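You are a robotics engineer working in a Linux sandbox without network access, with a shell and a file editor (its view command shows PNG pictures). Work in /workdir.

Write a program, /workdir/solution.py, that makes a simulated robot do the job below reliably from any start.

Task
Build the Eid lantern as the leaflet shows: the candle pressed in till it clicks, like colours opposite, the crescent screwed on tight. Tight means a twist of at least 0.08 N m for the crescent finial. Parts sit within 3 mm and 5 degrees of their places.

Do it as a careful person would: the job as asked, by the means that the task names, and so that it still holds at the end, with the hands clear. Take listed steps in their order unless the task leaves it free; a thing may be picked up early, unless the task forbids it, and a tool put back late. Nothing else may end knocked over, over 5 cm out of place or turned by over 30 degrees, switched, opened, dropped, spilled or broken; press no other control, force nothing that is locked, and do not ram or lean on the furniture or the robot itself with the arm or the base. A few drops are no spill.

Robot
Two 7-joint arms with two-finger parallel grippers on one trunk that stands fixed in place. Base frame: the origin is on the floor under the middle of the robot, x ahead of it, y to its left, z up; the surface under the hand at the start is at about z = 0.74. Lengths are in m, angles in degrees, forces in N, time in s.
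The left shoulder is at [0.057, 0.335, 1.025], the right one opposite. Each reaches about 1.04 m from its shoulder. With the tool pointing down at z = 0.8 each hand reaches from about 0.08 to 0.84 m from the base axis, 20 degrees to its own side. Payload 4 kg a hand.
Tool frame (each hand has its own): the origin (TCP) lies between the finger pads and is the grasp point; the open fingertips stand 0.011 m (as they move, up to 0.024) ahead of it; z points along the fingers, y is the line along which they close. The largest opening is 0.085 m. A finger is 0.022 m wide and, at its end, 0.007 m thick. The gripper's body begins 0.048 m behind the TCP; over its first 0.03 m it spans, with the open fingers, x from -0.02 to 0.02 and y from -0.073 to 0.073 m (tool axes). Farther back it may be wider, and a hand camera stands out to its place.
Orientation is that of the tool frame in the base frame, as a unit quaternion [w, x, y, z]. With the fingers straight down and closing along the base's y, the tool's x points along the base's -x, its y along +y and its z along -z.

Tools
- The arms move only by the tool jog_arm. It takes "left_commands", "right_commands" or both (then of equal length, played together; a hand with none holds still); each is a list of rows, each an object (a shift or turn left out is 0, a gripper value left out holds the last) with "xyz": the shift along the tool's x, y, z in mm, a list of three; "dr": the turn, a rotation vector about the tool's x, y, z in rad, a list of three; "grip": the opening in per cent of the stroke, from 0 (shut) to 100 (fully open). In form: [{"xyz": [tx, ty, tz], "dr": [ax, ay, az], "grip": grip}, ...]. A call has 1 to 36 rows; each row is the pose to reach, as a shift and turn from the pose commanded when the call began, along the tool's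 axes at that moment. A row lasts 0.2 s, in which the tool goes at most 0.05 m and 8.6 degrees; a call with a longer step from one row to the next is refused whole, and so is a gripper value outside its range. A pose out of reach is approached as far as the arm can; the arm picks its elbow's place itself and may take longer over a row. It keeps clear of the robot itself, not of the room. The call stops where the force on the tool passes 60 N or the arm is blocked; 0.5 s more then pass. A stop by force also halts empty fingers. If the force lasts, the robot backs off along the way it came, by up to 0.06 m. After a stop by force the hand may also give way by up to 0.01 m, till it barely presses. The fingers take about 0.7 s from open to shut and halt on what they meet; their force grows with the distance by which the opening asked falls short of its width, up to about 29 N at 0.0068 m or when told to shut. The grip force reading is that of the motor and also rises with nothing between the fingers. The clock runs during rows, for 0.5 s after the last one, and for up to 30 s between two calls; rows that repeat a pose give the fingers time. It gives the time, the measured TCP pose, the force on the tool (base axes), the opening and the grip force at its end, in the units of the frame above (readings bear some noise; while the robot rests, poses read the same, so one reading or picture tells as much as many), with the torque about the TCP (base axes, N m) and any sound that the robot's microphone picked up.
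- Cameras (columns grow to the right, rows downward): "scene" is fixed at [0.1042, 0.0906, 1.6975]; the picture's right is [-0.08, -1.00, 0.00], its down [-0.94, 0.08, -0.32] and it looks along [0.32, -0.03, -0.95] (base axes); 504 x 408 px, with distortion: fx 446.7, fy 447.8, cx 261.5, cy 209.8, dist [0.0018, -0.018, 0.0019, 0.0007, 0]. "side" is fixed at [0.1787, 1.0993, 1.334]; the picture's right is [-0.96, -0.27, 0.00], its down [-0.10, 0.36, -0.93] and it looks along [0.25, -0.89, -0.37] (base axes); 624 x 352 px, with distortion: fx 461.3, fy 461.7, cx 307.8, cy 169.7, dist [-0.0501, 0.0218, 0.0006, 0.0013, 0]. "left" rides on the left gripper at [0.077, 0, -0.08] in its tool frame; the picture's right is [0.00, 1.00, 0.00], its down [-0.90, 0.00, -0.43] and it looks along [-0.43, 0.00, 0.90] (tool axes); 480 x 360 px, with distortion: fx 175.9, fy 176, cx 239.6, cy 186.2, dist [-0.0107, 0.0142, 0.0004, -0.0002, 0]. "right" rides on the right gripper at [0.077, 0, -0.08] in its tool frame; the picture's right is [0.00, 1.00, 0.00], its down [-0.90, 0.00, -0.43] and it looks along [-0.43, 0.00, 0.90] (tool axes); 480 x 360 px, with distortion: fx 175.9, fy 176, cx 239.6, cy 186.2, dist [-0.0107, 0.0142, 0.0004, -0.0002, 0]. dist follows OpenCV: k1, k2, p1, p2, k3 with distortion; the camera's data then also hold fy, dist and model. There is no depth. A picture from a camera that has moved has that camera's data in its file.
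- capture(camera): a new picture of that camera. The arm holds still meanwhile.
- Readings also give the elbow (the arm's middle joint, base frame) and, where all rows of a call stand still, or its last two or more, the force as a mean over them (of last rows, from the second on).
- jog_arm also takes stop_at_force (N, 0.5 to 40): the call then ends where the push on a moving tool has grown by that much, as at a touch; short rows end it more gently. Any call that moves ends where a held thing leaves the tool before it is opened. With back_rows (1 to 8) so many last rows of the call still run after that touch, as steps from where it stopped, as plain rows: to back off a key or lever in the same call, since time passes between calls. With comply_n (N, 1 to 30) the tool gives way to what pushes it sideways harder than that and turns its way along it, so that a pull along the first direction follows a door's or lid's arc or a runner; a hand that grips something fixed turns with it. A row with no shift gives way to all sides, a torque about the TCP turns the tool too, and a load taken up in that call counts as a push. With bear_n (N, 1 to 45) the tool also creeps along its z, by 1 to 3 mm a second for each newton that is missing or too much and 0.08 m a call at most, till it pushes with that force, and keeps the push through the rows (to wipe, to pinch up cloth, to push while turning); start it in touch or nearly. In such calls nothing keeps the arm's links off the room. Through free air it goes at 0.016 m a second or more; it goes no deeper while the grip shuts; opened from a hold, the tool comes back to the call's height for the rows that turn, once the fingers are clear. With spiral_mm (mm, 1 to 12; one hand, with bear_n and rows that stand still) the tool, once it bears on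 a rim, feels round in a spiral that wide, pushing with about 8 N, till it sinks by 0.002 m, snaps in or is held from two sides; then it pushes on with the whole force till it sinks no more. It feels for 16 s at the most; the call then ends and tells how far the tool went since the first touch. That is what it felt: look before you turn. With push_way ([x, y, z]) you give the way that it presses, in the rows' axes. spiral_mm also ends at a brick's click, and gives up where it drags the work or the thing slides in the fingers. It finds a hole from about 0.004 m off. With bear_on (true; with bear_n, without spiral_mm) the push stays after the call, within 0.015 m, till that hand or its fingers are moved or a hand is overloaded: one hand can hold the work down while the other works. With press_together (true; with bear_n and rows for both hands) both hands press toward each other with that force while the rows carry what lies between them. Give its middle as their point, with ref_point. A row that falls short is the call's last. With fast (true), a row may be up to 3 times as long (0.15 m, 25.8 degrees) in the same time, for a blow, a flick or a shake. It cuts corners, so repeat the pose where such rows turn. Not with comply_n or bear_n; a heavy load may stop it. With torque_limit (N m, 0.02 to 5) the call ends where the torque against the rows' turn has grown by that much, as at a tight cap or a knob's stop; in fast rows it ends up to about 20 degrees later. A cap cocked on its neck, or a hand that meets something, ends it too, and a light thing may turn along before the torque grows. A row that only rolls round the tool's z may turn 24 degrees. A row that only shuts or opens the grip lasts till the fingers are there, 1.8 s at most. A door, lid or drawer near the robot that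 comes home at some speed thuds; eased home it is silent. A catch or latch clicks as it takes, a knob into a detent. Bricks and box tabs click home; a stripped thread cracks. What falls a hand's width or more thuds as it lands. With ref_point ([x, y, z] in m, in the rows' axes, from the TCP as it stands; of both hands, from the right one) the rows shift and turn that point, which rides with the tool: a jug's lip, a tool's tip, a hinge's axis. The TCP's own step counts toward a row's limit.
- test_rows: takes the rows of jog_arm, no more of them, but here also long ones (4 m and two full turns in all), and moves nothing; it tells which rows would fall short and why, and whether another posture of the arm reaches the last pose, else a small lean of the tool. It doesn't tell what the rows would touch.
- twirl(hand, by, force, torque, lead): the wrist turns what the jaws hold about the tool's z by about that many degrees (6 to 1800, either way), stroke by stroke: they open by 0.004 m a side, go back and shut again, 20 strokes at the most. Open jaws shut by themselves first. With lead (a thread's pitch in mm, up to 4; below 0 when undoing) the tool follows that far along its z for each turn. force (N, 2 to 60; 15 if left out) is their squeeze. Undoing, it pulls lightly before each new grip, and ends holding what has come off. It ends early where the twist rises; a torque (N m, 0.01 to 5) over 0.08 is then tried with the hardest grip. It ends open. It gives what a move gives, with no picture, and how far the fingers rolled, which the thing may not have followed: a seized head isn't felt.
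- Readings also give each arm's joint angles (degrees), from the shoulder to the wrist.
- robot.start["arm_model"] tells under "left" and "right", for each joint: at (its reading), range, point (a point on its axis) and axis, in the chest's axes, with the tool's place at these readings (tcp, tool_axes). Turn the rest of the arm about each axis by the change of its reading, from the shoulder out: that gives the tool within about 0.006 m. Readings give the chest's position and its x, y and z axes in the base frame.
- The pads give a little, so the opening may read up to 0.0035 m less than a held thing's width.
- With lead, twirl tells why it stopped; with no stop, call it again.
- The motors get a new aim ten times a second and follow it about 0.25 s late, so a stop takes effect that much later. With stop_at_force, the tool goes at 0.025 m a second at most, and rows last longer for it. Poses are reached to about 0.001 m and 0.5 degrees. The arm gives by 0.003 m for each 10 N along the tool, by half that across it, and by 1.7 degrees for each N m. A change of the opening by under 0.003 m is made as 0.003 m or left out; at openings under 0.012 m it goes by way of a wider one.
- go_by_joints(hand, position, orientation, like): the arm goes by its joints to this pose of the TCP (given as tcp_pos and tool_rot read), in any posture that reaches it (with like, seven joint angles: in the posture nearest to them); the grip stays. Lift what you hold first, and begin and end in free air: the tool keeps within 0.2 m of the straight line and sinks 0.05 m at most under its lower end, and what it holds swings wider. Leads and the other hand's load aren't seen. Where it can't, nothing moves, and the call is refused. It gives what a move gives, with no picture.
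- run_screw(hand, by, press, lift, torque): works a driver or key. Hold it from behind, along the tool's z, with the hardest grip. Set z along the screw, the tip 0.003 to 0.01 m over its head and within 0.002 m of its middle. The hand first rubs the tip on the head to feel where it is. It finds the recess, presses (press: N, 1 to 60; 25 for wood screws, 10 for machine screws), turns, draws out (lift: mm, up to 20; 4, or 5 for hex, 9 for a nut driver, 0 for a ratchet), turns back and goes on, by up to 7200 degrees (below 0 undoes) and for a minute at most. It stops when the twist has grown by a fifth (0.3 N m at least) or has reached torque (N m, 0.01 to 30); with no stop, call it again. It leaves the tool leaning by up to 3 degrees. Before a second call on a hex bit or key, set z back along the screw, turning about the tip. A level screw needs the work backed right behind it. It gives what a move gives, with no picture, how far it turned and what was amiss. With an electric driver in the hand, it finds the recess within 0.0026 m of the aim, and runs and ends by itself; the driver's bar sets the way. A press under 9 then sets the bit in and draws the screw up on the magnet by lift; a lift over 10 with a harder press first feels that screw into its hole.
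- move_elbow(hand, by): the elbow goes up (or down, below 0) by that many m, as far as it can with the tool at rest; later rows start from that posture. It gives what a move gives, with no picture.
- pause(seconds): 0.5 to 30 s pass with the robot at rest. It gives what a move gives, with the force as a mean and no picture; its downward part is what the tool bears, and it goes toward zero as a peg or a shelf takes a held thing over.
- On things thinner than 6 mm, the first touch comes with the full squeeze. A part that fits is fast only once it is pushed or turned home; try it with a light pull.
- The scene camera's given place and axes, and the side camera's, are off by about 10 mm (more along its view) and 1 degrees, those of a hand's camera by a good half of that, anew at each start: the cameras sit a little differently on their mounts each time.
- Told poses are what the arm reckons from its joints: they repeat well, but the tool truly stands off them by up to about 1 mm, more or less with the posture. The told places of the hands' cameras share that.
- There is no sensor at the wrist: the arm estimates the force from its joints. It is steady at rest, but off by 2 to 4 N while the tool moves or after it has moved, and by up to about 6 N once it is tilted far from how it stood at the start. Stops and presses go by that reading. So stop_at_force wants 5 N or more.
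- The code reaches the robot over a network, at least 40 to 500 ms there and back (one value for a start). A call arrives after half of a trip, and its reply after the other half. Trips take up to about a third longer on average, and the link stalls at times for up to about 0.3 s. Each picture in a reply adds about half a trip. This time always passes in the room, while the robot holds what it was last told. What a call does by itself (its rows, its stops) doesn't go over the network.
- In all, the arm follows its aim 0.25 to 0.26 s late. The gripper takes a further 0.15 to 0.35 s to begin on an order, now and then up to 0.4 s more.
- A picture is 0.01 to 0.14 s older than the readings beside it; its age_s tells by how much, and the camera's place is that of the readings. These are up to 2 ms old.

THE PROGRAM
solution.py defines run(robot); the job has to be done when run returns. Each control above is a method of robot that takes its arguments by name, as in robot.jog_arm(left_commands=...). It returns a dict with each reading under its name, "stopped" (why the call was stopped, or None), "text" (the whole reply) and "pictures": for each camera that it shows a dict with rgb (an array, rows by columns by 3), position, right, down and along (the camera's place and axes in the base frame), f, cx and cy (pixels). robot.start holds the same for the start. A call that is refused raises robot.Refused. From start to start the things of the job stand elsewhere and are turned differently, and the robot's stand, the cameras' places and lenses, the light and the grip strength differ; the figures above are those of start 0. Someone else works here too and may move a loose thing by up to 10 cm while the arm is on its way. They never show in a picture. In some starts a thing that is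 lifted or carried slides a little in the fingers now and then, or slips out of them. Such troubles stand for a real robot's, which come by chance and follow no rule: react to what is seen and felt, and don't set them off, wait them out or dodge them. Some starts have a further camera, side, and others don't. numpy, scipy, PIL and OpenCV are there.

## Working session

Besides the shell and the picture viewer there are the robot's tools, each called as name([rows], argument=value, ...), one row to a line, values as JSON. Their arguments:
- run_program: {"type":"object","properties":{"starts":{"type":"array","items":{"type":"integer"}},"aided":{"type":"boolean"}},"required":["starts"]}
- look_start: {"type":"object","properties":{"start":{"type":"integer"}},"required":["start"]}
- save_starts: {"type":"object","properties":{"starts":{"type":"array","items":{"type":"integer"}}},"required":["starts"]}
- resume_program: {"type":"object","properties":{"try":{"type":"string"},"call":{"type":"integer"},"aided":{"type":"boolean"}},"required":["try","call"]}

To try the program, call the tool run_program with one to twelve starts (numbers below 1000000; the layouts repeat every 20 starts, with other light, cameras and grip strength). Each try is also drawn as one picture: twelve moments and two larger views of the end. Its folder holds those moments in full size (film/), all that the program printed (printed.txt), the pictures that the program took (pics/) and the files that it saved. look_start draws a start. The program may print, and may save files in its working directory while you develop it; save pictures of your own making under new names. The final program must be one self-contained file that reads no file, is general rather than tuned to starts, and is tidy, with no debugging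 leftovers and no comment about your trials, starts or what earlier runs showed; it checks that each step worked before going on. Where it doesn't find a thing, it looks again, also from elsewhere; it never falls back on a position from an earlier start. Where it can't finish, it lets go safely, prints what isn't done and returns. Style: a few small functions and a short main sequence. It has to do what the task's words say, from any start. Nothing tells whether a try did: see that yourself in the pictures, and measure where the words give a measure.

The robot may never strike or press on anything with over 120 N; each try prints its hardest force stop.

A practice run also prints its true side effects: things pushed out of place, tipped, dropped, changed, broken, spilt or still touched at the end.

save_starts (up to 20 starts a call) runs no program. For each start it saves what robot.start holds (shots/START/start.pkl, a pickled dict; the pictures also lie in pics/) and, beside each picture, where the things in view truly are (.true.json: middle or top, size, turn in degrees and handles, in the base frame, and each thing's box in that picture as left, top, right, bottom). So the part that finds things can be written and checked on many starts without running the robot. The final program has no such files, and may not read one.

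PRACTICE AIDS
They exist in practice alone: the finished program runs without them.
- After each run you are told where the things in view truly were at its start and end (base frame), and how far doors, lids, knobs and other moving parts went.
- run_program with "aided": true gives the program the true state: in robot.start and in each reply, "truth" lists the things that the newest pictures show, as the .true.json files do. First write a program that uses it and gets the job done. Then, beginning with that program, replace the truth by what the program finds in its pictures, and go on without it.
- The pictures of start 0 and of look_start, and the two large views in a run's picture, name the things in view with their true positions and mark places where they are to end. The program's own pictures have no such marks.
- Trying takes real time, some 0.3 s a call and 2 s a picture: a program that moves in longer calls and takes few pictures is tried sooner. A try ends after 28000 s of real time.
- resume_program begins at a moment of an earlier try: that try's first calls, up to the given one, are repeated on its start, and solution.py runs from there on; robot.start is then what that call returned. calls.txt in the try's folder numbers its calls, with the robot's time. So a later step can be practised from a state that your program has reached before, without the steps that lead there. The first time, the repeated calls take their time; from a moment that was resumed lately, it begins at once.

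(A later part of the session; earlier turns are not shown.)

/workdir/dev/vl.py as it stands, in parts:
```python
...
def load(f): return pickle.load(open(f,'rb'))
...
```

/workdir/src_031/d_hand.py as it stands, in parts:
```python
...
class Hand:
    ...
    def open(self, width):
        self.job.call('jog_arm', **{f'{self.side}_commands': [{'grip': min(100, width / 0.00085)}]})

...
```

View /workdir/v/m.png

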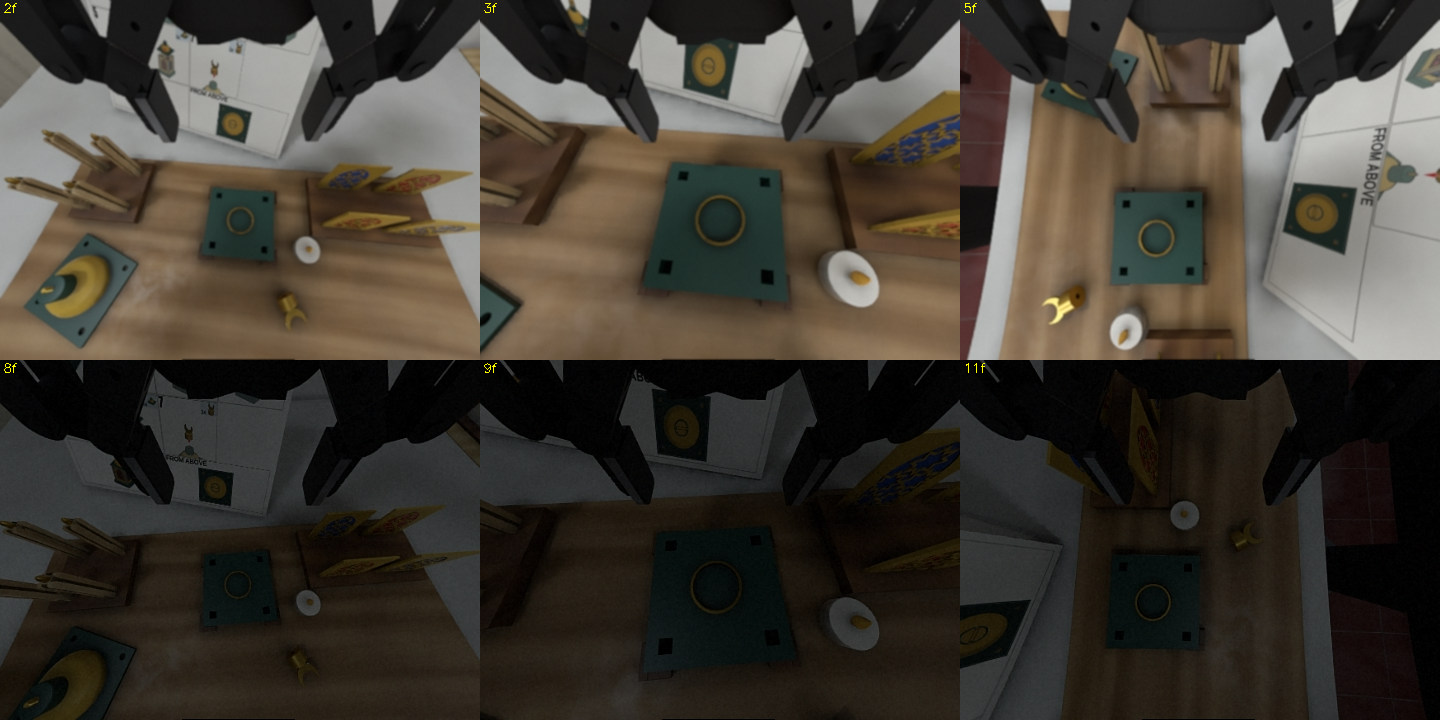

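save_starts(starts=[1000,1001,1002,1003,1004,1005,1006,1007,1008,1009,1010,1011,1012,1013,1014,1015,1016,1017,1018,1019])

```text
shots/1000: start.pkl, pics/000_scene.true.json, pics/000_right.true.json, pics/000_left.true.json, pics/000_side.true.json
shots/1001: start.pkl, pics/000_scene.true.json, pics/000_right.true.json, pics/000_left.true.json, pics/000_side.true.json
shots/1002: start.pkl, pics/000_scene.true.json, pics/000_right.true.json, pics/000_left.true.json, pics/000_side.true.json
shots/1003: start.pkl, pics/000_scene.true.json, pics/000_right.true.json, pics/000_left.true.json, pics/000_side.true.json
shots/1004: start.pkl, pics/000_scene.true.json, pics/000_right.true.json, pics/000_left.true.json, pics/000_side.true.json
shots/1005: start.pkl, pics/000_scene.true.json, pics/000_right.true.json, pics/000_left.true.json, pics/000_side.true.json
shots/1006: start.pkl, pics/000_scene.true.json, pics/000_right.true.json, pics/000_left.true.json, pics/000_side.true.json
shots/1007: start.pkl, pics/000_scene.true.json, pics/000_right.true.json, pics/000_left.true.json, pics/000_side.true.json
shots/1008: start.pkl, pics/000_scene.true.json, pics/000_right.true.json, pics/000_left.true.json, pics/000_side.true.json
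shots/1009: start.pkl, pics/000_scene.true.json, pics/000_right.true.json, pics/000_left.true.json, pics/000_side.true.json
shots/1010: start.pkl, pics/000_scene.true.json, pics/000_right.true.json, pics/000_left.true.json, pics/000_side.true.json
shots/1011: start.pkl, pics/000_scene.true.json, pics/000_right.true.json, pics/000_left.true.json, pics/000_side.true.json
shots/1012: start.pkl, pics/000_scene.true.json, pics/000_right.true.json, pics/000_left.true.json, pics/000_side.true.json
shots/1013: start.pkl, pics/000_scene.true.json, pics/000_right.true.json, pics/000_left.true.json, pics/000_side.true.json
shots/1014: start.pkl, pics/000_scene.true.json, pics/000_right.true.json, pics/000_left.true.json, pics/000_side.true.json
shots/1015: start.pkl, pics/000_scene.true.json, pics/000_right.true.json, pics/000_left.true.json, pics/000_side.true.json
shots/1016: start.pkl, pics/000_scene.true.json, pics/000_right.true.json, pics/000_left.true.json, pics/000_side.true.json
shots/1017: start.pkl, pics/000_scene.true.json, pics/000_right.true.json, pics/000_left.true.json, pics/000_side.true.json
shots/1018: start.pkl, pics/000_scene.true.json, pics/000_right.true.json, pics/000_left.true.json, pics/000_side.true.json
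shots/1019: start.pkl, pics/000_scene.true.json, pics/000_right.true.json, pics/000_left.true.json, pics/000_side.true.json
```

save_starts(starts=[1020,1021,1022,1023,1024,1025,1026,1027,1028,1029,1030,1031,1032,1033,1034,1035,1036,1037,1038,1039])

```text
shots/1020: start.pkl, pics/000_scene.true.json, pics/000_right.true.json, pics/000_left.true.json, pics/000_side.true.json
shots/1021: start.pkl, pics/000_scene.true.json, pics/000_right.true.json, pics/000_left.true.json, pics/000_side.true.json
shots/1022: start.pkl, pics/000_scene.true.json, pics/000_right.true.json, pics/000_left.true.json, pics/000_side.true.json
shots/1023: start.pkl, pics/000_scene.true.json, pics/000_right.true.json, pics/000_left.true.json, pics/000_side.true.json
shots/1024: start.pkl, pics/000_scene.true.json, pics/000_right.true.json, pics/000_left.true.json, pics/000_side.true.json
shots/1025: start.pkl, pics/000_scene.true.json, pics/000_right.true.json, pics/000_left.true.json, pics/000_side.true.json
shots/1026: start.pkl, pics/000_scene.true.json, pics/000_right.true.json, pics/000_left.true.json, pics/000_side.true.json
shots/1027: start.pkl, pics/000_scene.true.json, pics/000_right.true.json, pics/000_left.true.json, pics/000_side.true.json
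shots/1028: start.pkl, pics/000_scene.true.json, pics/000_right.true.json, pics/000_left.true.json, pics/000_side.true.json
shots/1029: start.pkl, pics/000_scene.true.json, pics/000_right.true.json, pics/000_left.true.json, pics/000_side.true.json
shots/1030: start.pkl, pics/000_scene.true.json, pics/000_right.true.json, pics/000_left.true.json, pics/000_side.true.json
shots/1031: start.pkl, pics/000_scene.true.json, pics/000_right.true.json, pics/000_left.true.json, pics/000_side.true.json
shots/1032: start.pkl, pics/000_scene.true.json, pics/000_right.true.json, pics/000_left.true.json, pics/000_side.true.json
shots/1033: start.pkl, pics/000_scene.true.json, pics/000_right.true.json, pics/000_left.true.json, pics/000_side.true.json
shots/1034: start.pkl, pics/000_scene.true.json, pics/000_right.true.json, pics/000_left.true.json, pics/000_side.true.json
shots/1035: start.pkl, pics/000_scene.true.json, pics/000_right.true.json, pics/000_left.true.json, pics/000_side.true.json
shots/1036: start.pkl, pics/000_scene.true.json, pics/000_right.true.json, pics/000_left.true.json, pics/000_side.true.json
shots/1037: start.pkl, pics/000_scene.true.json, pics/000_right.true.json, pics/000_left.true.json, pics/000_side.true.json
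shots/1038: start.pkl, pics/000_scene.true.json, pics/000_right.true.json, pics/000_left.true.json, pics/000_side.true.json
shots/1039: start.pkl, pics/000_scene.true.json, pics/000_right.true.json, pics/000_left.true.json, pics/000_side.true.json
```

save_starts(starts=[1040,1041,1042,1043,1044,1045,1046,1047,1048,1049,1050,1051,1052,1053,1054,1055,1056,1057,1058,1059])

```text
shots/1040: start.pkl, pics/000_scene.true.json, pics/000_right.true.json, pics/000_left.true.json, pics/000_side.true.json
shots/1041: start.pkl, pics/000_scene.true.json, pics/000_right.true.json, pics/000_left.true.json, pics/000_side.true.json
shots/1042: start.pkl, pics/000_scene.true.json, pics/000_right.true.json, pics/000_left.true.json, pics/000_side.true.json
shots/1043: start.pkl, pics/000_scene.true.json, pics/000_right.true.json, pics/000_left.true.json, pics/000_side.true.json
shots/1044: start.pkl, pics/000_scene.true.json, pics/000_right.true.json, pics/000_left.true.json, pics/000_side.true.json
shots/1045: start.pkl, pics/000_scene.true.json, pics/000_right.true.json, pics/000_left.true.json, pics/000_side.true.json
shots/1046: start.pkl, pics/000_scene.true.json, pics/000_right.true.json, pics/000_left.true.json, pics/000_side.true.json
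shots/1047: start.pkl, pics/000_scene.true.json, pics/000_right.true.json, pics/000_left.true.json, pics/000_side.true.json
shots/1048: start.pkl, pics/000_scene.true.json, pics/000_right.true.json, pics/000_left.true.json, pics/000_side.true.json
shots/1049: start.pkl, pics/000_scene.true.json, pics/000_right.true.json, pics/000_left.true.json, pics/000_side.true.json
shots/1050: start.pkl, pics/000_scene.true.json, pics/000_right.true.json, pics/000_left.true.json, pics/000_side.true.json
shots/1051: start.pkl, pics/000_scene.true.json, pics/000_right.true.json, pics/000_left.true.json, pics/000_side.true.json
shots/1052: start.pkl, pics/000_scene.true.json, pics/000_right.true.json, pics/000_left.true.json, pics/000_side.true.json
shots/1053: start.pkl, pics/000_scene.true.json, pics/000_right.true.json, pics/000_left.true.json, pics/000_side.true.json
shots/1054: start.pkl, pics/000_scene.true.json, pics/000_right.true.json, pics/000_left.true.json, pics/000_side.true.json
shots/1055: start.pkl, pics/000_scene.true.json, pics/000_right.true.json, pics/000_left.true.json, pics/000_side.true.json
shots/1056: start.pkl, pics/000_scene.true.json, pics/000_right.true.json, pics/000_left.true.json, pics/000_side.true.json
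shots/1057: start.pkl, pics/000_scene.true.json, pics/000_right.true.json, pics/000_left.true.json, pics/000_side.true.json
shots/1058: start.pkl, pics/000_scene.true.json, pics/000_right.true.json, pics/000_left.true.json, pics/000_side.true.json
shots/1059: start.pkl, pics/000_scene.true.json, pics/000_right.true.json, pics/000_left.true.json, pics/000_side.true.json
```

```bash
cd /workdir && cat dev/vl.py && cat > dev/e_exp.py <<'E'
import pickle,glob,numpy as np,cv2,os
rows=[]
ims={'left':[],'right':[]}
for d in sorted(glob.glob('shots/*'),key=lambda s:int(s.split('/')[1])):
    s=pickle.load(open(d+'/start.pkl','rb'))
    out=d.split('/')[1].rjust(5)
    for c in ('left','right'):
        im=s['pictures'][c]['rgb']; f=im.reshape(-1,3).astype(float)
        l=f.sum(1); p=np.percentile(l,[50,80,95])/3
        top=f[(l>np.percentile(l,85))&(l<np.percentile(l,97))].mean(0)
        g=cv2.cvtColor(im,cv2.COLOR_RGB2GRAY).astype(np.float32)
        noise=np.median(abs(cv2.Laplacian(g,cv2.CV_32F)))/4.47/0.6745
        out+=f' | {p[0]:4.0f} {p[1]:4.0f} {p[2]:4.0f}  r/g {top[0]/top[1]:.2f} b/g {top[2]/top[1]:.2f} n {noise:.1f}'
        t=cv2.resize(im[::-1,::-1,::-1],(160,120),interpolation=cv2.INTER_AREA).copy(); cv2.putText(t,d.split('/')[1]+c[0],(2,10),0,0.35,(0,255,255),1); ims[c].append(t)
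    print(out)
a=[x for p in zip(ims['left'],ims['right']) for x in p]
while len(a)%12: a.append(a[0]*0)
cv2.imwrite('v/m.png',np.vstack([np.hstack(a[k:k+12]) for k in range(0,len(a),12)]))
E
python3 dev/e_exp.py
```

```text
import glob,pickle,sys,time
exec(''.join(open(f'/workdir/src/{n}.py').read() for n in ('a_head','b_shapes','c_vision')))
np.set_printoptions(suppress=True,precision=2,linewidth=200)
def load(f): return pickle.load(open(f,'rb'))
def truth(d,name,p=None):
    t=[t for t in d['last']['truth'] if name in t['name']]
    if p is not None and t: t=[min(t,key=lambda t:np.linalg.norm(np.array(t['centre'])-p))]
    return t[0] if t else None
def tcp(d,side=None):
    side=side or d['cam']; T=np.eye(4); T[:3,3]=d['last'][side+'_tcp_pos']; T[:3,:3]=Rotation.from_quat(d['last'][side+'_tool_rot'],scalar_first=True).as_matrix(); return T
def six(T): return np.r_[T[:3,3]*1000,Rotation.from_matrix(T[:3,:3]).as_euler('ZYX',degrees=True)]
def overlay(view,shape,pose,size=330,text='',pad=6,dots=True):
    p,a,act=view.outline(shape,pose); u,v,ins=view.pixels(p)
    cu,cv_=(u.min()+u.max())/2,(v.min()+v.max())/2; h=max(np.ptp(u),np.ptp(v))/2+pad; s=size/2/h
    M=np.array([[-s,0,size/2+s*cu],[0,-s,size/2+s*cv_]])
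    im=cv2.warpAffine(np.ascontiguousarray(view.lens['rgb'][:,:,::-1]),M,(size,size),flags=cv2.INTER_CUBIC)
    if dots:
        for x,y in zip(u[act>0],v[act>0]): cv2.circle(im,(int(round(size/2+s*(cu-x))),int(round(size/2+s*(cv_-y)))),1,(255,0,255),-1)
    cv2.putText(im,text,(3,12),0,0.42,(0,255,255),1); return im
def sheet(ims,cols,out):
    ims=list(ims)
    while len(ims)%cols: ims.append(np.zeros_like(ims[0]))
    cv2.imwrite(out,np.vstack([np.hstack(ims[i:i+cols]) for i in range(0,len(ims),cols)]))
def local(shape,view,pose,span,step,reach=3):
    g=np.arange(-span,span+1e-6,step); P=np.repeat(pose[None],len(g)**2,0)
    P[:,:2,3]+=np.array(list(itertools.product(g,g))); return P[view.match(shape,P,0.002).argmax()]
    0 |  110  174  191  r/g 0.97 b/g 0.99 n 1.3 |  116  172  190  r/g 1.03 b/g 0.95 n 1.0
    1 |   99  158  170  r/g 0.99 b/g 0.99 n 0.7 |  102  148  155  r/g 0.99 b/g 0.96 n 1.3
    2 |  102  161  177  r/g 0.95 b/g 1.00 n 1.3 |  134  165  230  r/g 0.98 b/g 0.97 n 1.3
    3 |   97  167  188  r/g 0.99 b/g 0.98 n 1.7 |   94  144  159  r/g 0.99 b/g 0.97 n 1.7
    4 |  111  165  179  r/g 1.00 b/g 0.98 n 1.7 |  130  179  197  r/g 1.02 b/g 0.96 n 1.7
    5 |  106  176  191  r/g 0.97 b/g 0.98 n 0.7 |  133  201  214  r/g 0.98 b/g 0.98 n 1.3
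    6 |  118  183  203  r/g 1.01 b/g 0.96 n 1.3 |  125  188  199  r/g 1.01 b/g 0.96 n 1.0
    7 |  105  170  187  r/g 0.98 b/g 0.97 n 1.0 |  119  190  214  r/g 1.01 b/g 0.93 n 1.7
    8 |  103  149  158  r/g 0.99 b/g 0.98 n 1.0 |  130  185  205  r/g 1.02 b/g 0.95 n 1.0
    9 |  116  184  198  r/g 0.99 b/g 0.98 n 0.7 |  127  184  196  r/g 0.99 b/g 0.98 n 1.0
   10 |  126  182  201  r/g 1.00 b/g 0.95 n 1.0 |  115  177  196  r/g 1.00 b/g 0.96 n 1.0
   11 |  108  175  191  r/g 1.02 b/g 0.95 n 1.3 |  112  159  176  r/g 1.01 b/g 0.97 n 0.7
   12 |  115  178  190  r/g 0.97 b/g 0.99 n 1.3 |  120  165  179  r/g 1.01 b/g 0.97 n 0.7
   13 |  110  174  196  r/g 1.01 b/g 0.97 n 0.7 |  134  189  205  r/g 1.00 b/g 0.96 n 1.0
   14 |  106  166  180  r/g 0.99 b/g 0.98 n 1.0 |  104  153  164  r/g 0.99 b/g 0.97 n 0.7
   15 |  105  168  187  r/g 1.03 b/g 0.95 n 0.7 |  127  186  206  r/g 1.02 b/g 0.94 n 1.0
   16 |  103  163  175  r/g 0.94 b/g 1.02 n 1.3 |  109  172  187  r/g 0.99 b/g 0.98 n 0.7
   17 |  110  170  187  r/g 0.99 b/g 0.99 n 1.3 |  100  157  173  r/g 0.98 b/g 1.02 n 0.7
   18 |  116  177  194  r/g 1.06 b/g 0.93 n 1.0 |  104  164  187  r/g 0.99 b/g 1.01 n 2.0
   19 |   87  173  199  r/g 0.99 b/g 0.95 n 1.3 |  112  173  192  r/g 1.00 b/g 0.97 n 1.7
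 1000 |  116  171  186  r/g 0.98 b/g 0.98 n 1.7 |  114  171  201  r/g 0.96 b/g 0.98 n 1.3
 1001 |  105  157  169  r/g 0.97 b/g 0.98 n 1.7 |  111  164  173  r/g 1.02 b/g 0.95 n 1.0
 1002 |  104  164  188  r/g 0.99 b/g 0.97 n 1.0 |   91  152  165  r/g 1.00 b/g 0.97 n 0.7
 1003 |  125  190  216  r/g 0.98 b/g 0.98 n 0.7 |  120  182  205  r/g 1.00 b/g 0.98 n 1.0
 1004 |  102  163  179  r/g 1.01 b/g 0.96 n 1.7 |  129  191  207  r/g 1.00 b/g 0.99 n 1.3
 1005 |   99  168  200  r/g 0.93 b/g 1.02 n 1.7 |  124  186  210  r/g 0.99 b/g 0.98 n 1.0
 1006 |  118  186  200  r/g 1.00 b/g 0.98 n 1.3 |  128  190  213  r/g 0.97 b/g 0.99 n 1.0
 1007 |   91  165  189  r/g 1.00 b/g 0.97 n 1.7 |  105  167  187  r/g 1.01 b/g 0.97 n 1.7
 1008 |  113  170  184  r/g 1.00 b/g 0.95 n 0.7 |  107  155  172  r/g 1.01 b/g 0.96 n 1.0
 1009 |  111  177  195  r/g 0.96 b/g 1.02 n 1.7 |  106  165  181  r/g 0.96 b/g 1.02 n 0.7
 1010 |  106  152  170  r/g 0.99 b/g 0.96 n 1.7 |  115  172  189  r/g 1.01 b/g 0.96 n 1.7
 1011 |  134  205  224  r/g 0.99 b/g 0.99 n 1.3 |  122  177  197  r/g 0.99 b/g 0.98 n 1.0
 1012 |  109  173  190  r/g 1.01 b/g 0.95 n 1.0 |  132  179  203  r/g 1.01 b/g 0.96 n 2.0
 1013 |  128  201  224  r/g 0.99 b/g 1.00 n 1.0 |  133  192  212  r/g 0.98 b/g 0.97 n 1.0
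 1014 |  136  207  222  r/g 0.97 b/g 1.00 n 1.0 |  149  212  242  r/g 0.99 b/g 0.97 n 1.0
 1015 |  108  174  188  r/g 0.95 b/g 1.03 n 1.0 |  107  164  180  r/g 0.97 b/g 0.99 n 1.3
 1016 |  112  172  188  r/g 0.99 b/g 0.99 n 0.7 |  125  197  220  r/g 1.00 b/g 0.96 n 1.7
 1017 |  103  164  187  r/g 1.00 b/g 0.99 n 1.0 |  101  156  177  r/g 0.99 b/g 1.00 n 1.7
 1018 |  132  199  216  r/g 0.99 b/g 1.00 n 0.7 |  122  170  186  r/g 0.97 b/g 0.99 n 1.0
 1019 |  111  182  194  r/g 0.99 b/g 0.97 n 0.7 |  116  199  225  r/g 0.97 b/g 1.00 n 1.0
 1020 |  117  177  191  r/g 0.98 b/g 0.96 n 2.0 |  133  198  215  r/g 1.03 b/g 0.95 n 0.7
 1021 |  127  185  204  r/g 0.99 b/g 0.98 n 1.0 |  124  185  202  r/g 0.99 b/g 0.96 n 1.7
 1022 |  105  177  192  r/g 0.99 b/g 0.97 n 2.0 |  107  159  177  r/g 0.98 b/g 0.96 n 0.7
 1023 |  123  193  217  r/g 1.01 b/g 1.00 n 1.7 |  122  188  210  r/g 0.97 b/g 1.00 n 1.7
 1024 |  113  169  183  r/g 1.04 b/g 0.92 n 0.7 |  123  177  194  r/g 1.00 b/g 0.95 n 0.7
 1025 |  104  174  191  r/g 1.00 b/g 0.96 n 0.7 |  122  179  201  r/g 1.00 b/g 0.96 n 1.3
 1026 |  131  197  211  r/g 0.99 b/g 0.97 n 0.7 |  123  180  198  r/g 0.97 b/g 0.99 n 1.7
 1027 |   80  138  170  r/g 1.02 b/g 0.98 n 0.7 |  103  173  194  r/g 0.97 b/g 0.97 n 1.7
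 1028 |  117  167  189  r/g 1.01 b/g 0.95 n 1.0 |  122  175  188  r/g 0.99 b/g 0.97 n 1.0
 1029 |  114  180  197  r/g 1.03 b/g 0.95 n 0.7 |  122  181  199  r/g 0.97 b/g 0.99 n 0.7
 1030 |  121  182  194  r/g 0.98 b/g 0.97 n 1.3 |  117  167  183  r/g 0.98 b/g 0.99 n 1.0
 1031 |  129  204  222  r/g 0.96 b/g 1.01 n 1.7 |  127  184  202  r/g 0.96 b/g 1.01 n 1.3
 1032 |  117  176  199  r/g 0.99 b/g 0.98 n 1.3 |  125  188  201  r/g 0.98 b/g 0.99 n 1.3
 1033 |  118  189  203  r/g 0.98 b/g 0.98 n 1.0 |  132  189  210  r/g 0.97 b/g 0.98 n 1.3
 1034 |  127  210  227  r/g 1.00 b/g 0.97 n 1.0 |  123  191  213  r/g 1.01 b/g 0.97 n 0.7
 1035 |  105  176  195  r/g 0.98 b/g 0.98 n 1.3 |  108  166  180  r/g 1.00 b/g 0.95 n 1.7
 1036 |  110  175  190  r/g 0.97 b/g 0.99 n 0.7 |  112  167  180  r/g 1.00 b/g 0.94 n 1.7
 1037 |  108  166  182  r/g 0.99 b/g 0.99 n 0.7 |  136  203  234  r/g 0.97 b/g 0.99 n 1.7
 1038 |  112  180  193  r/g 0.99 b/g 0.98 n 1.3 |   97  153  170  r/g 1.01 b/g 0.96 n 2.0
 1039 |   92  166  189  r/g 0.96 b/g 0.99 n 1.7 |  112  167  183  r/g 0.97 b/g 0.99 n 1.3
 1040 |  109  182  201  r/g 1.00 b/g 0.99 n 0.7 |  113  166  182  r/g 1.00 b/g 0.95 n 1.0
 1041 |  123  196  214  r/g 0.98 b/g 0.98 n 1.0 |  125  184  200  r/g 0.96 b/g 0.99 n 1.7
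 1042 |  118  174  192  r/g 1.01 b/g 0.95 n 2.0 |  131  190  221  r/g 1.01 b/g 0.95 n 1.0
 1043 |  113  176  199  r/g 1.01 b/g 0.93 n 1.7 |  136  195  224  r/g 0.99 b/g 0.96 n 1.3
 1044 |  104  157  172  r/g 1.02 b/g 0.95 n 1.3 |  124  180  196  r/g 0.99 b/g 0.95 n 1.7
 1045 |   91  157  189  r/g 1.00 b/g 0.97 n 1.0 |  106  166  187  r/g 1.01 b/g 0.97 n 1.3
 1046 |  131  197  220  r/g 0.99 b/g 1.00 n 1.3 |  119  179  197  r/g 0.99 b/g 0.99 n 1.3
 1047 |  102  169  180  r/g 1.00 b/g 0.95 n 0.7 |  102  170  192  r/g 0.97 b/g 0.98 n 1.0
 1048 |  134  198  214  r/g 1.00 b/g 0.95 n 1.7 |  128  200  217  r/g 1.00 b/g 0.95 n 1.0
 1049 |  127  196  207  r/g 1.00 b/g 0.97 n 1.3 |  101  160  177  r/g 1.01 b/g 0.95 n 0.7
 1050 |  130  195  212  r/g 1.03 b/g 0.93 n 0.7 |  106  165  183  r/g 1.01 b/g 0.95 n 1.0
 1051 |  122  198  219  r/g 1.02 b/g 0.95 n 1.3 |  117  169  193  r/g 0.98 b/g 0.97 n 1.3
 1052 |  114  170  191  r/g 0.98 b/g 0.98 n 1.0 |  123  170  186  r/g 1.00 b/g 0.98 n 1.0
 1053 |  116  181  205  r/g 1.00 b/g 0.96 n 2.0 |  117  172  188  r/g 1.00 b/g 0.96 n 1.0
 1054 |  109  178  192  r/g 0.98 b/g 0.96 n 1.0 |  124  185  202  r/g 1.03 b/g 0.95 n 1.0
 1055 |  102  172  184  r/g 1.04 b/g 0.94 n 0.7 |  120  171  194  r/g 1.02 b/g 0.96 n 1.0
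 1056 |  110  177  194  r/g 0.96 b/g 1.00 n 1.0 |  112  176  186  r/g 0.97 b/g 1.00 n 0.7
 1057 |  114  169  186  r/g 0.98 b/g 0.98 n 1.0 |  119  171  188  r/g 1.00 b/g 0.98 n 2.0
 1058 |  111  168  182  r/g 1.00 b/g 0.97 n 0.7 |  125  169  186  r/g 1.02 b/g 0.94 n 1.0
 1059 |   98  171  199  r/g 0.99 b/g 0.93 n 2.0 |  103  160  182  r/g 0.99 b/g 0.97 n 1.0
```

```bash
cd /workdir && ls runs/034_start39/pics | head; cat > dev/e_exp2.py <<'E'
import pickle,glob,numpy as np,cv2,os,sys
for d in sorted(glob.glob('runs/03[2-4]_*')+glob.glob('runs/02[0-9]_*')):
    out={'left':[],'right':[]}
    for f in sorted(glob.glob(d+'/v*.pkl')):
        s=pickle.load(open(f,'rb'))
        im=s['pic']['rgb']; out[s['cam']].append(np.percentile(im[::4,::4].mean(2),90))
    print(d[5:].ljust(14),*[f'{c}: {np.round(np.percentile(v,[0,50,100]))}' if v else '-' for c,v in out.items()])
    if '39' in d[8:]: print(np.round(out['left']),np.round(out['right']))
E
python3 dev/e_exp2.py
```

```text
000_left.json
000_left.png
000_right.json
000_right.png
000_scene.json
000_scene.png
000_side.json
000_side.png
008_left.json
008_left.pngTraceback (most recent call last):
  File "/workdir/dev/e_exp2.py", line 6, in <module>
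    im=s['pic']['rgb']; out[s['cam']].append(np.percentile(im[::4,::4].mean(2),90))
                            ~^^^^^^^
KeyError: 'cam'
```

save_starts(starts=[39,38,37])

```text
shots/39: start.pkl, pics/000_scene.true.json, pics/000_right.true.json, pics/000_left.true.json, pics/000_side.true.json
shots/38: start.pkl, pics/000_scene.true.json, pics/000_right.true.json, pics/000_left.true.json, pics/000_side.true.json
shots/37: start.pkl, pics/000_scene.true.json, pics/000_right.true.json, pics/000_left.true.json, pics/000_side.true.json
```

```bash
cd /workdir && cat dev/dbg.py; cat > dev/e_exp2.py <<'E'
import pickle,glob,numpy as np,cv2,os,sys
for d in sorted(glob.glob('runs/0*')):
    out={'left':[],'right':[]}
    for f in sorted(glob.glob(d+'/pics/*_left.png')+glob.glob(d+'/pics/*_right.png')):
        im=cv2.imread(f); out[f.split('_')[-1][:-4]].append(np.percentile(im[::4,::4].mean(2),90))
    if min(out['left']+out['right']+[999])<100 or 'start39' in d: print(d[5:].ljust(14),*[f'{c}: {np.round(np.percentile(v,[0,50,100]))}' if v else '-' for c,v in out.items()])
    if 'start39' in d: print(np.round(out['left']),np.round(out['right']))
E
python3 dev/e_exp2.py; python3 dev/e_exp.py | grep -E '^ +3[789] '
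```

```text
# ---- development only
import pickle as _pickle, time as _time
_LOG=open('log.txt','w'); _JOB=[None]; _N=[0]; _T0=_time.time()
def _six(T): return np.r_[T[:3,3]*1000,Rotation.from_matrix(T[:3,:3]).as_euler('ZYX',degrees=True)]
def _fmt(x):
    if isinstance(x,list): x=np.array(x,float)
    if isinstance(x,np.ndarray):
        if x.shape==(4,4): x=_six(x)
        return '['+' '.join(('%.1f'%v if abs(v)>=1 or x.shape!=(6,) or True else '') for v in x.ravel())+']'
    if isinstance(x,(float,np.floating)): return '%.3g'%x
    return str(x)[:300].replace('the force on the tool changed by as much as was asked; the commanded pose now lies on the row\'s line, as far along as the tool got','force')
def note(*a,truth=None):
    job=_JOB[0]; extra=''
    if truth is not None and job.readings.get('truth'):
        ts=[t for t in job.readings['truth'] if truth.name.split()[-1] in t['name']]
        if ts and truth.pose is not None:
            h=job.busy; ref=h.origin@(h.pose()@h.held if h.part is truth else truth.pose)
            t=min(ts,key=lambda t:np.linalg.norm(np.array(t['centre'])-ref[:3,3]-[0,0,0.03]))
            b0=_B0[0]; extra=' TRUE %s y%s t%s'%(_fmt((np.array(t['centre'])-[b0[0],b0[1],0])*1000),t['yaw'],t['tilt'])
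    print('%4.0f #%d'%(job.readings['time'],_N[0]),*map(_fmt,a),extra,file=_LOG,flush=True)
_B0=[[0,0]]
_init=Job.__init__
def _new(self,robot):
    _init(self,robot); _JOB[0]=self
    for t in robot.start.get('truth',[]):
        if 'base' in t['name']: _B0[0]=t['centre']
Job.__init__=_new
_look=Hand.look
def _newlook(self,part=None):
    v=_look(self,part); _N[0]+=1
    _pickle.dump(dict(pic=v.lens,mount=self.mount,origin=self.origin,screens=v.screens,side=self.side,pose=self.pose(),part=part and part.name,part_pose=part and part.pose,held=self.held if self.part else None,opening=self.read('opening'),truth=self.job.readings.get('truth')),open('v%03d.pkl'%_N[0],'wb'))
    return v
Hand.look=_newlook
_calls=[0]; _call=Job.call
def _newcall(self,name,**kw):
    _calls[0]+=1; return _call(self,name,**kw)
Job.call=_newcall
def _save(job,part):
    st=dict(base=job.base,busy=job.hands.index(job.busy),hands=[(h.origin,h.mount) for h in job.hands],part=job.parts.index(part),
            parts=[dict(name=p.name,pose=p.pose,mishandled=p.mishandled) for p in job.parts])
    _pickle.dump(st,open('s%03d.pkl'%_calls[0],'wb'))
_ttf=try_to_fit
def try_to_fit(job,part,seat):
    _save(job,part); note('TRY call',_calls[0],part.name); return _ttf(job,part,seat)
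011_start1     left: [123. 172. 191.] right: [ 98. 150. 172.]
030_start3     left: [128. 173. 196.] right: [ 99. 144. 165.]
031_start3     left: [148. 172. 195.] right: [ 98. 146. 165.]
034_start39    left: [118. 164. 186.] right: [33. 49. 60.]
[169. 168. 158. 153. 172. 183. 119. 128. 161. 168. 158. 173. 186. 128.
 133. 176. 167. 154. 167. 184. 118. 133.] [55. 59. 46. 60. 50. 33. 41. 54. 47. 59. 49. 36. 40. 59. 46. 55. 50. 40.
 38.]
   37 |  117  178  202  r/g 0.94 b/g 1.01 n 0.7 |  102  165  175  r/g 0.95 b/g 1.01 n 1.0
   38 |  110  177  194  r/g 1.03 b/g 0.97 n 0.7 |  117  176  192  r/g 0.99 b/g 0.98 n 1.7
   39 |   83  155  173  r/g 0.99 b/g 0.99 n 0.7 |   26   50   58  r/g 0.95 b/g 1.00 n 1.0
```

```bash
cd /workdir && cat > dev/e_exp3.py <<'E'
import pickle,glob,numpy as np,cv2,os
R={}
for d in sorted(glob.glob('shots/*'),key=lambda s:int(s.split('/')[1])):
    s=pickle.load(open(d+'/start.pkl','rb'))
    for c,p in s['pictures'].items():
        im=p['rgb']; f=im.reshape(-1,3).astype(float); l=f.sum(1)
        top=f[(l>np.percentile(l,85))&(l<np.percentile(l,97))].mean(0)
        g=cv2.cvtColor(im,cv2.COLOR_RGB2GRAY).astype(np.float32)
        noise=np.mean(np.minimum(abs(cv2.Laplacian(g,cv2.CV_32F)),20))/top[1]*100
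        b=cv2.GaussianBlur(g,(0,0),0.7); sharp=np.percentile(np.hypot(cv2.Sobel(b,cv2.CV_32F,1,0),cv2.Sobel(b,cv2.CV_32F,0,1)),99.5)/top[1]
        R.setdefault(c,[]).append((int(d.split('/')[1]),top[1],top[0]/top[1],top[2]/top[1],noise,sharp,np.percentile(l,2)/3,(im.max(2)>=254).mean()))
for c,v in R.items():
    v=np.array(v); print(c,len(v))
    for k,n in enumerate(['white','r/g','b/g','noise','sharp','black','clip']):
        o=np.argsort(v[:,k+1]); print('  ',n.ljust(6),' '.join('%d:%.3g'%(v[i,0],v[i,k+1]) for i in o[:3]),' med %.3g '%np.median(v[:,k+1]),' '.join('%d:%.3g'%(v[i,0],v[i,k+1]) for i in o[-3:]))
E
python3 dev/e_exp3.py
```

```text
scene 83
   white  18:155 1041:160 16:162  med 190  38:216 1010:218 1025:227
   r/g    16:0.924 14:0.936 1041:0.954  med 0.993  1029:1.06 1050:1.06 1005:1.06
   b/g    1048:0.927 1050:0.928 1044:0.933  med 0.972  1015:1.01 17:1.01 16:1.03
   noise  1013:2.2 1030:2.23 1043:2.24  med 2.82  1056:4.05 7:4.12 3:4.12
   sharp  1000:1.67 9:1.7 1049:1.71  med 1.98  1055:2.19 1052:2.21 18:2.21
   black  9:19 1049:19 3:21  med 34.3  1010:43.3 38:45 1025:48.7
   clip   0:0 1:0 2:0  med 6.32e-05  1047:0.0058 1019:0.011 38:0.0123
right 83
   white  39:56.7 1:156 3:157  med 190  1043:219 1037:229 1014:236
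   r/g    39:0.953 37:0.954 1031:0.958  med 0.991  0:1.03 1054:1.03 1020:1.03
   b/g    7:0.934 1058:0.937 1036:0.938  med 0.968  1031:1.01 1009:1.02 17:1.02
   noise  1024:1.91 1020:1.96 1014:1.98  med 2.69  18:4.11 1038:4.29 39:8.14
   sharp  2:1.53 1046:1.54 1031:1.54  med 1.92  1038:2.26 16:2.33 39:2.52
   black  39:0.667 1038:11.7 1002:12  med 18.7  11:24.7 1014:25.3 1048:26
   clip   1:0 3:0 6:0  med 5.79e-06  1019:0.00682 2:0.0158 1014:0.0206
left 83
   white  8:157 1027:164 1001:168  med 190  1013:219 1014:221 1034:225
   r/g    1005:0.931 16:0.936 37:0.942  med 0.991  1055:1.04 1024:1.04 18:1.06
   b/g    1024:0.917 18:0.929 1043:0.931  med 0.975  16:1.02 1005:1.02 1015:1.03
   noise  9:1.74 1018:1.78 5:1.85  med 2.51  1059:3.82 1020:3.87 1001:4.18
   sharp  1051:1.48 1058:1.5 1018:1.56  med 1.91  11:2.25 1032:2.25 8:2.27
   black  8:11 39:12 1004:12  med 15.7  1026:21 1000:22 1048:22
   clip   0:0 1:0 2:0  med 0  1048:0.00131 1059:0.0019 1034:0.00193
side 83
   white  1028:161 10:163 15:166  med 184  1005:210 1014:241 1037:254
   r/g    1023:0.944 1015:0.946 1016:0.957  med 1  0:1.04 1001:1.04 1014:1.04
   b/g    1014:0.931 1031:0.932 1004:0.936  med 0.971  1046:1.02 4:1.02 8:1.03
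   noise  8:2.15 1024:2.21 1037:2.25  med 2.81  1050:4.19 1039:4.31 1049:4.4
   sharp  16:1.6 1037:1.64 1059:1.64  med 1.88  1020:2.19 1035:2.2 1049:2.22
   black  1039:16 1007:20 1000:21.7  med 31.3  0:41.7 1053:44.7 1037:54.7
   clip   6:0 7:0 10:0  med 5.01e-05  16:0.00603 1014:0.0822 1037:0.17
```

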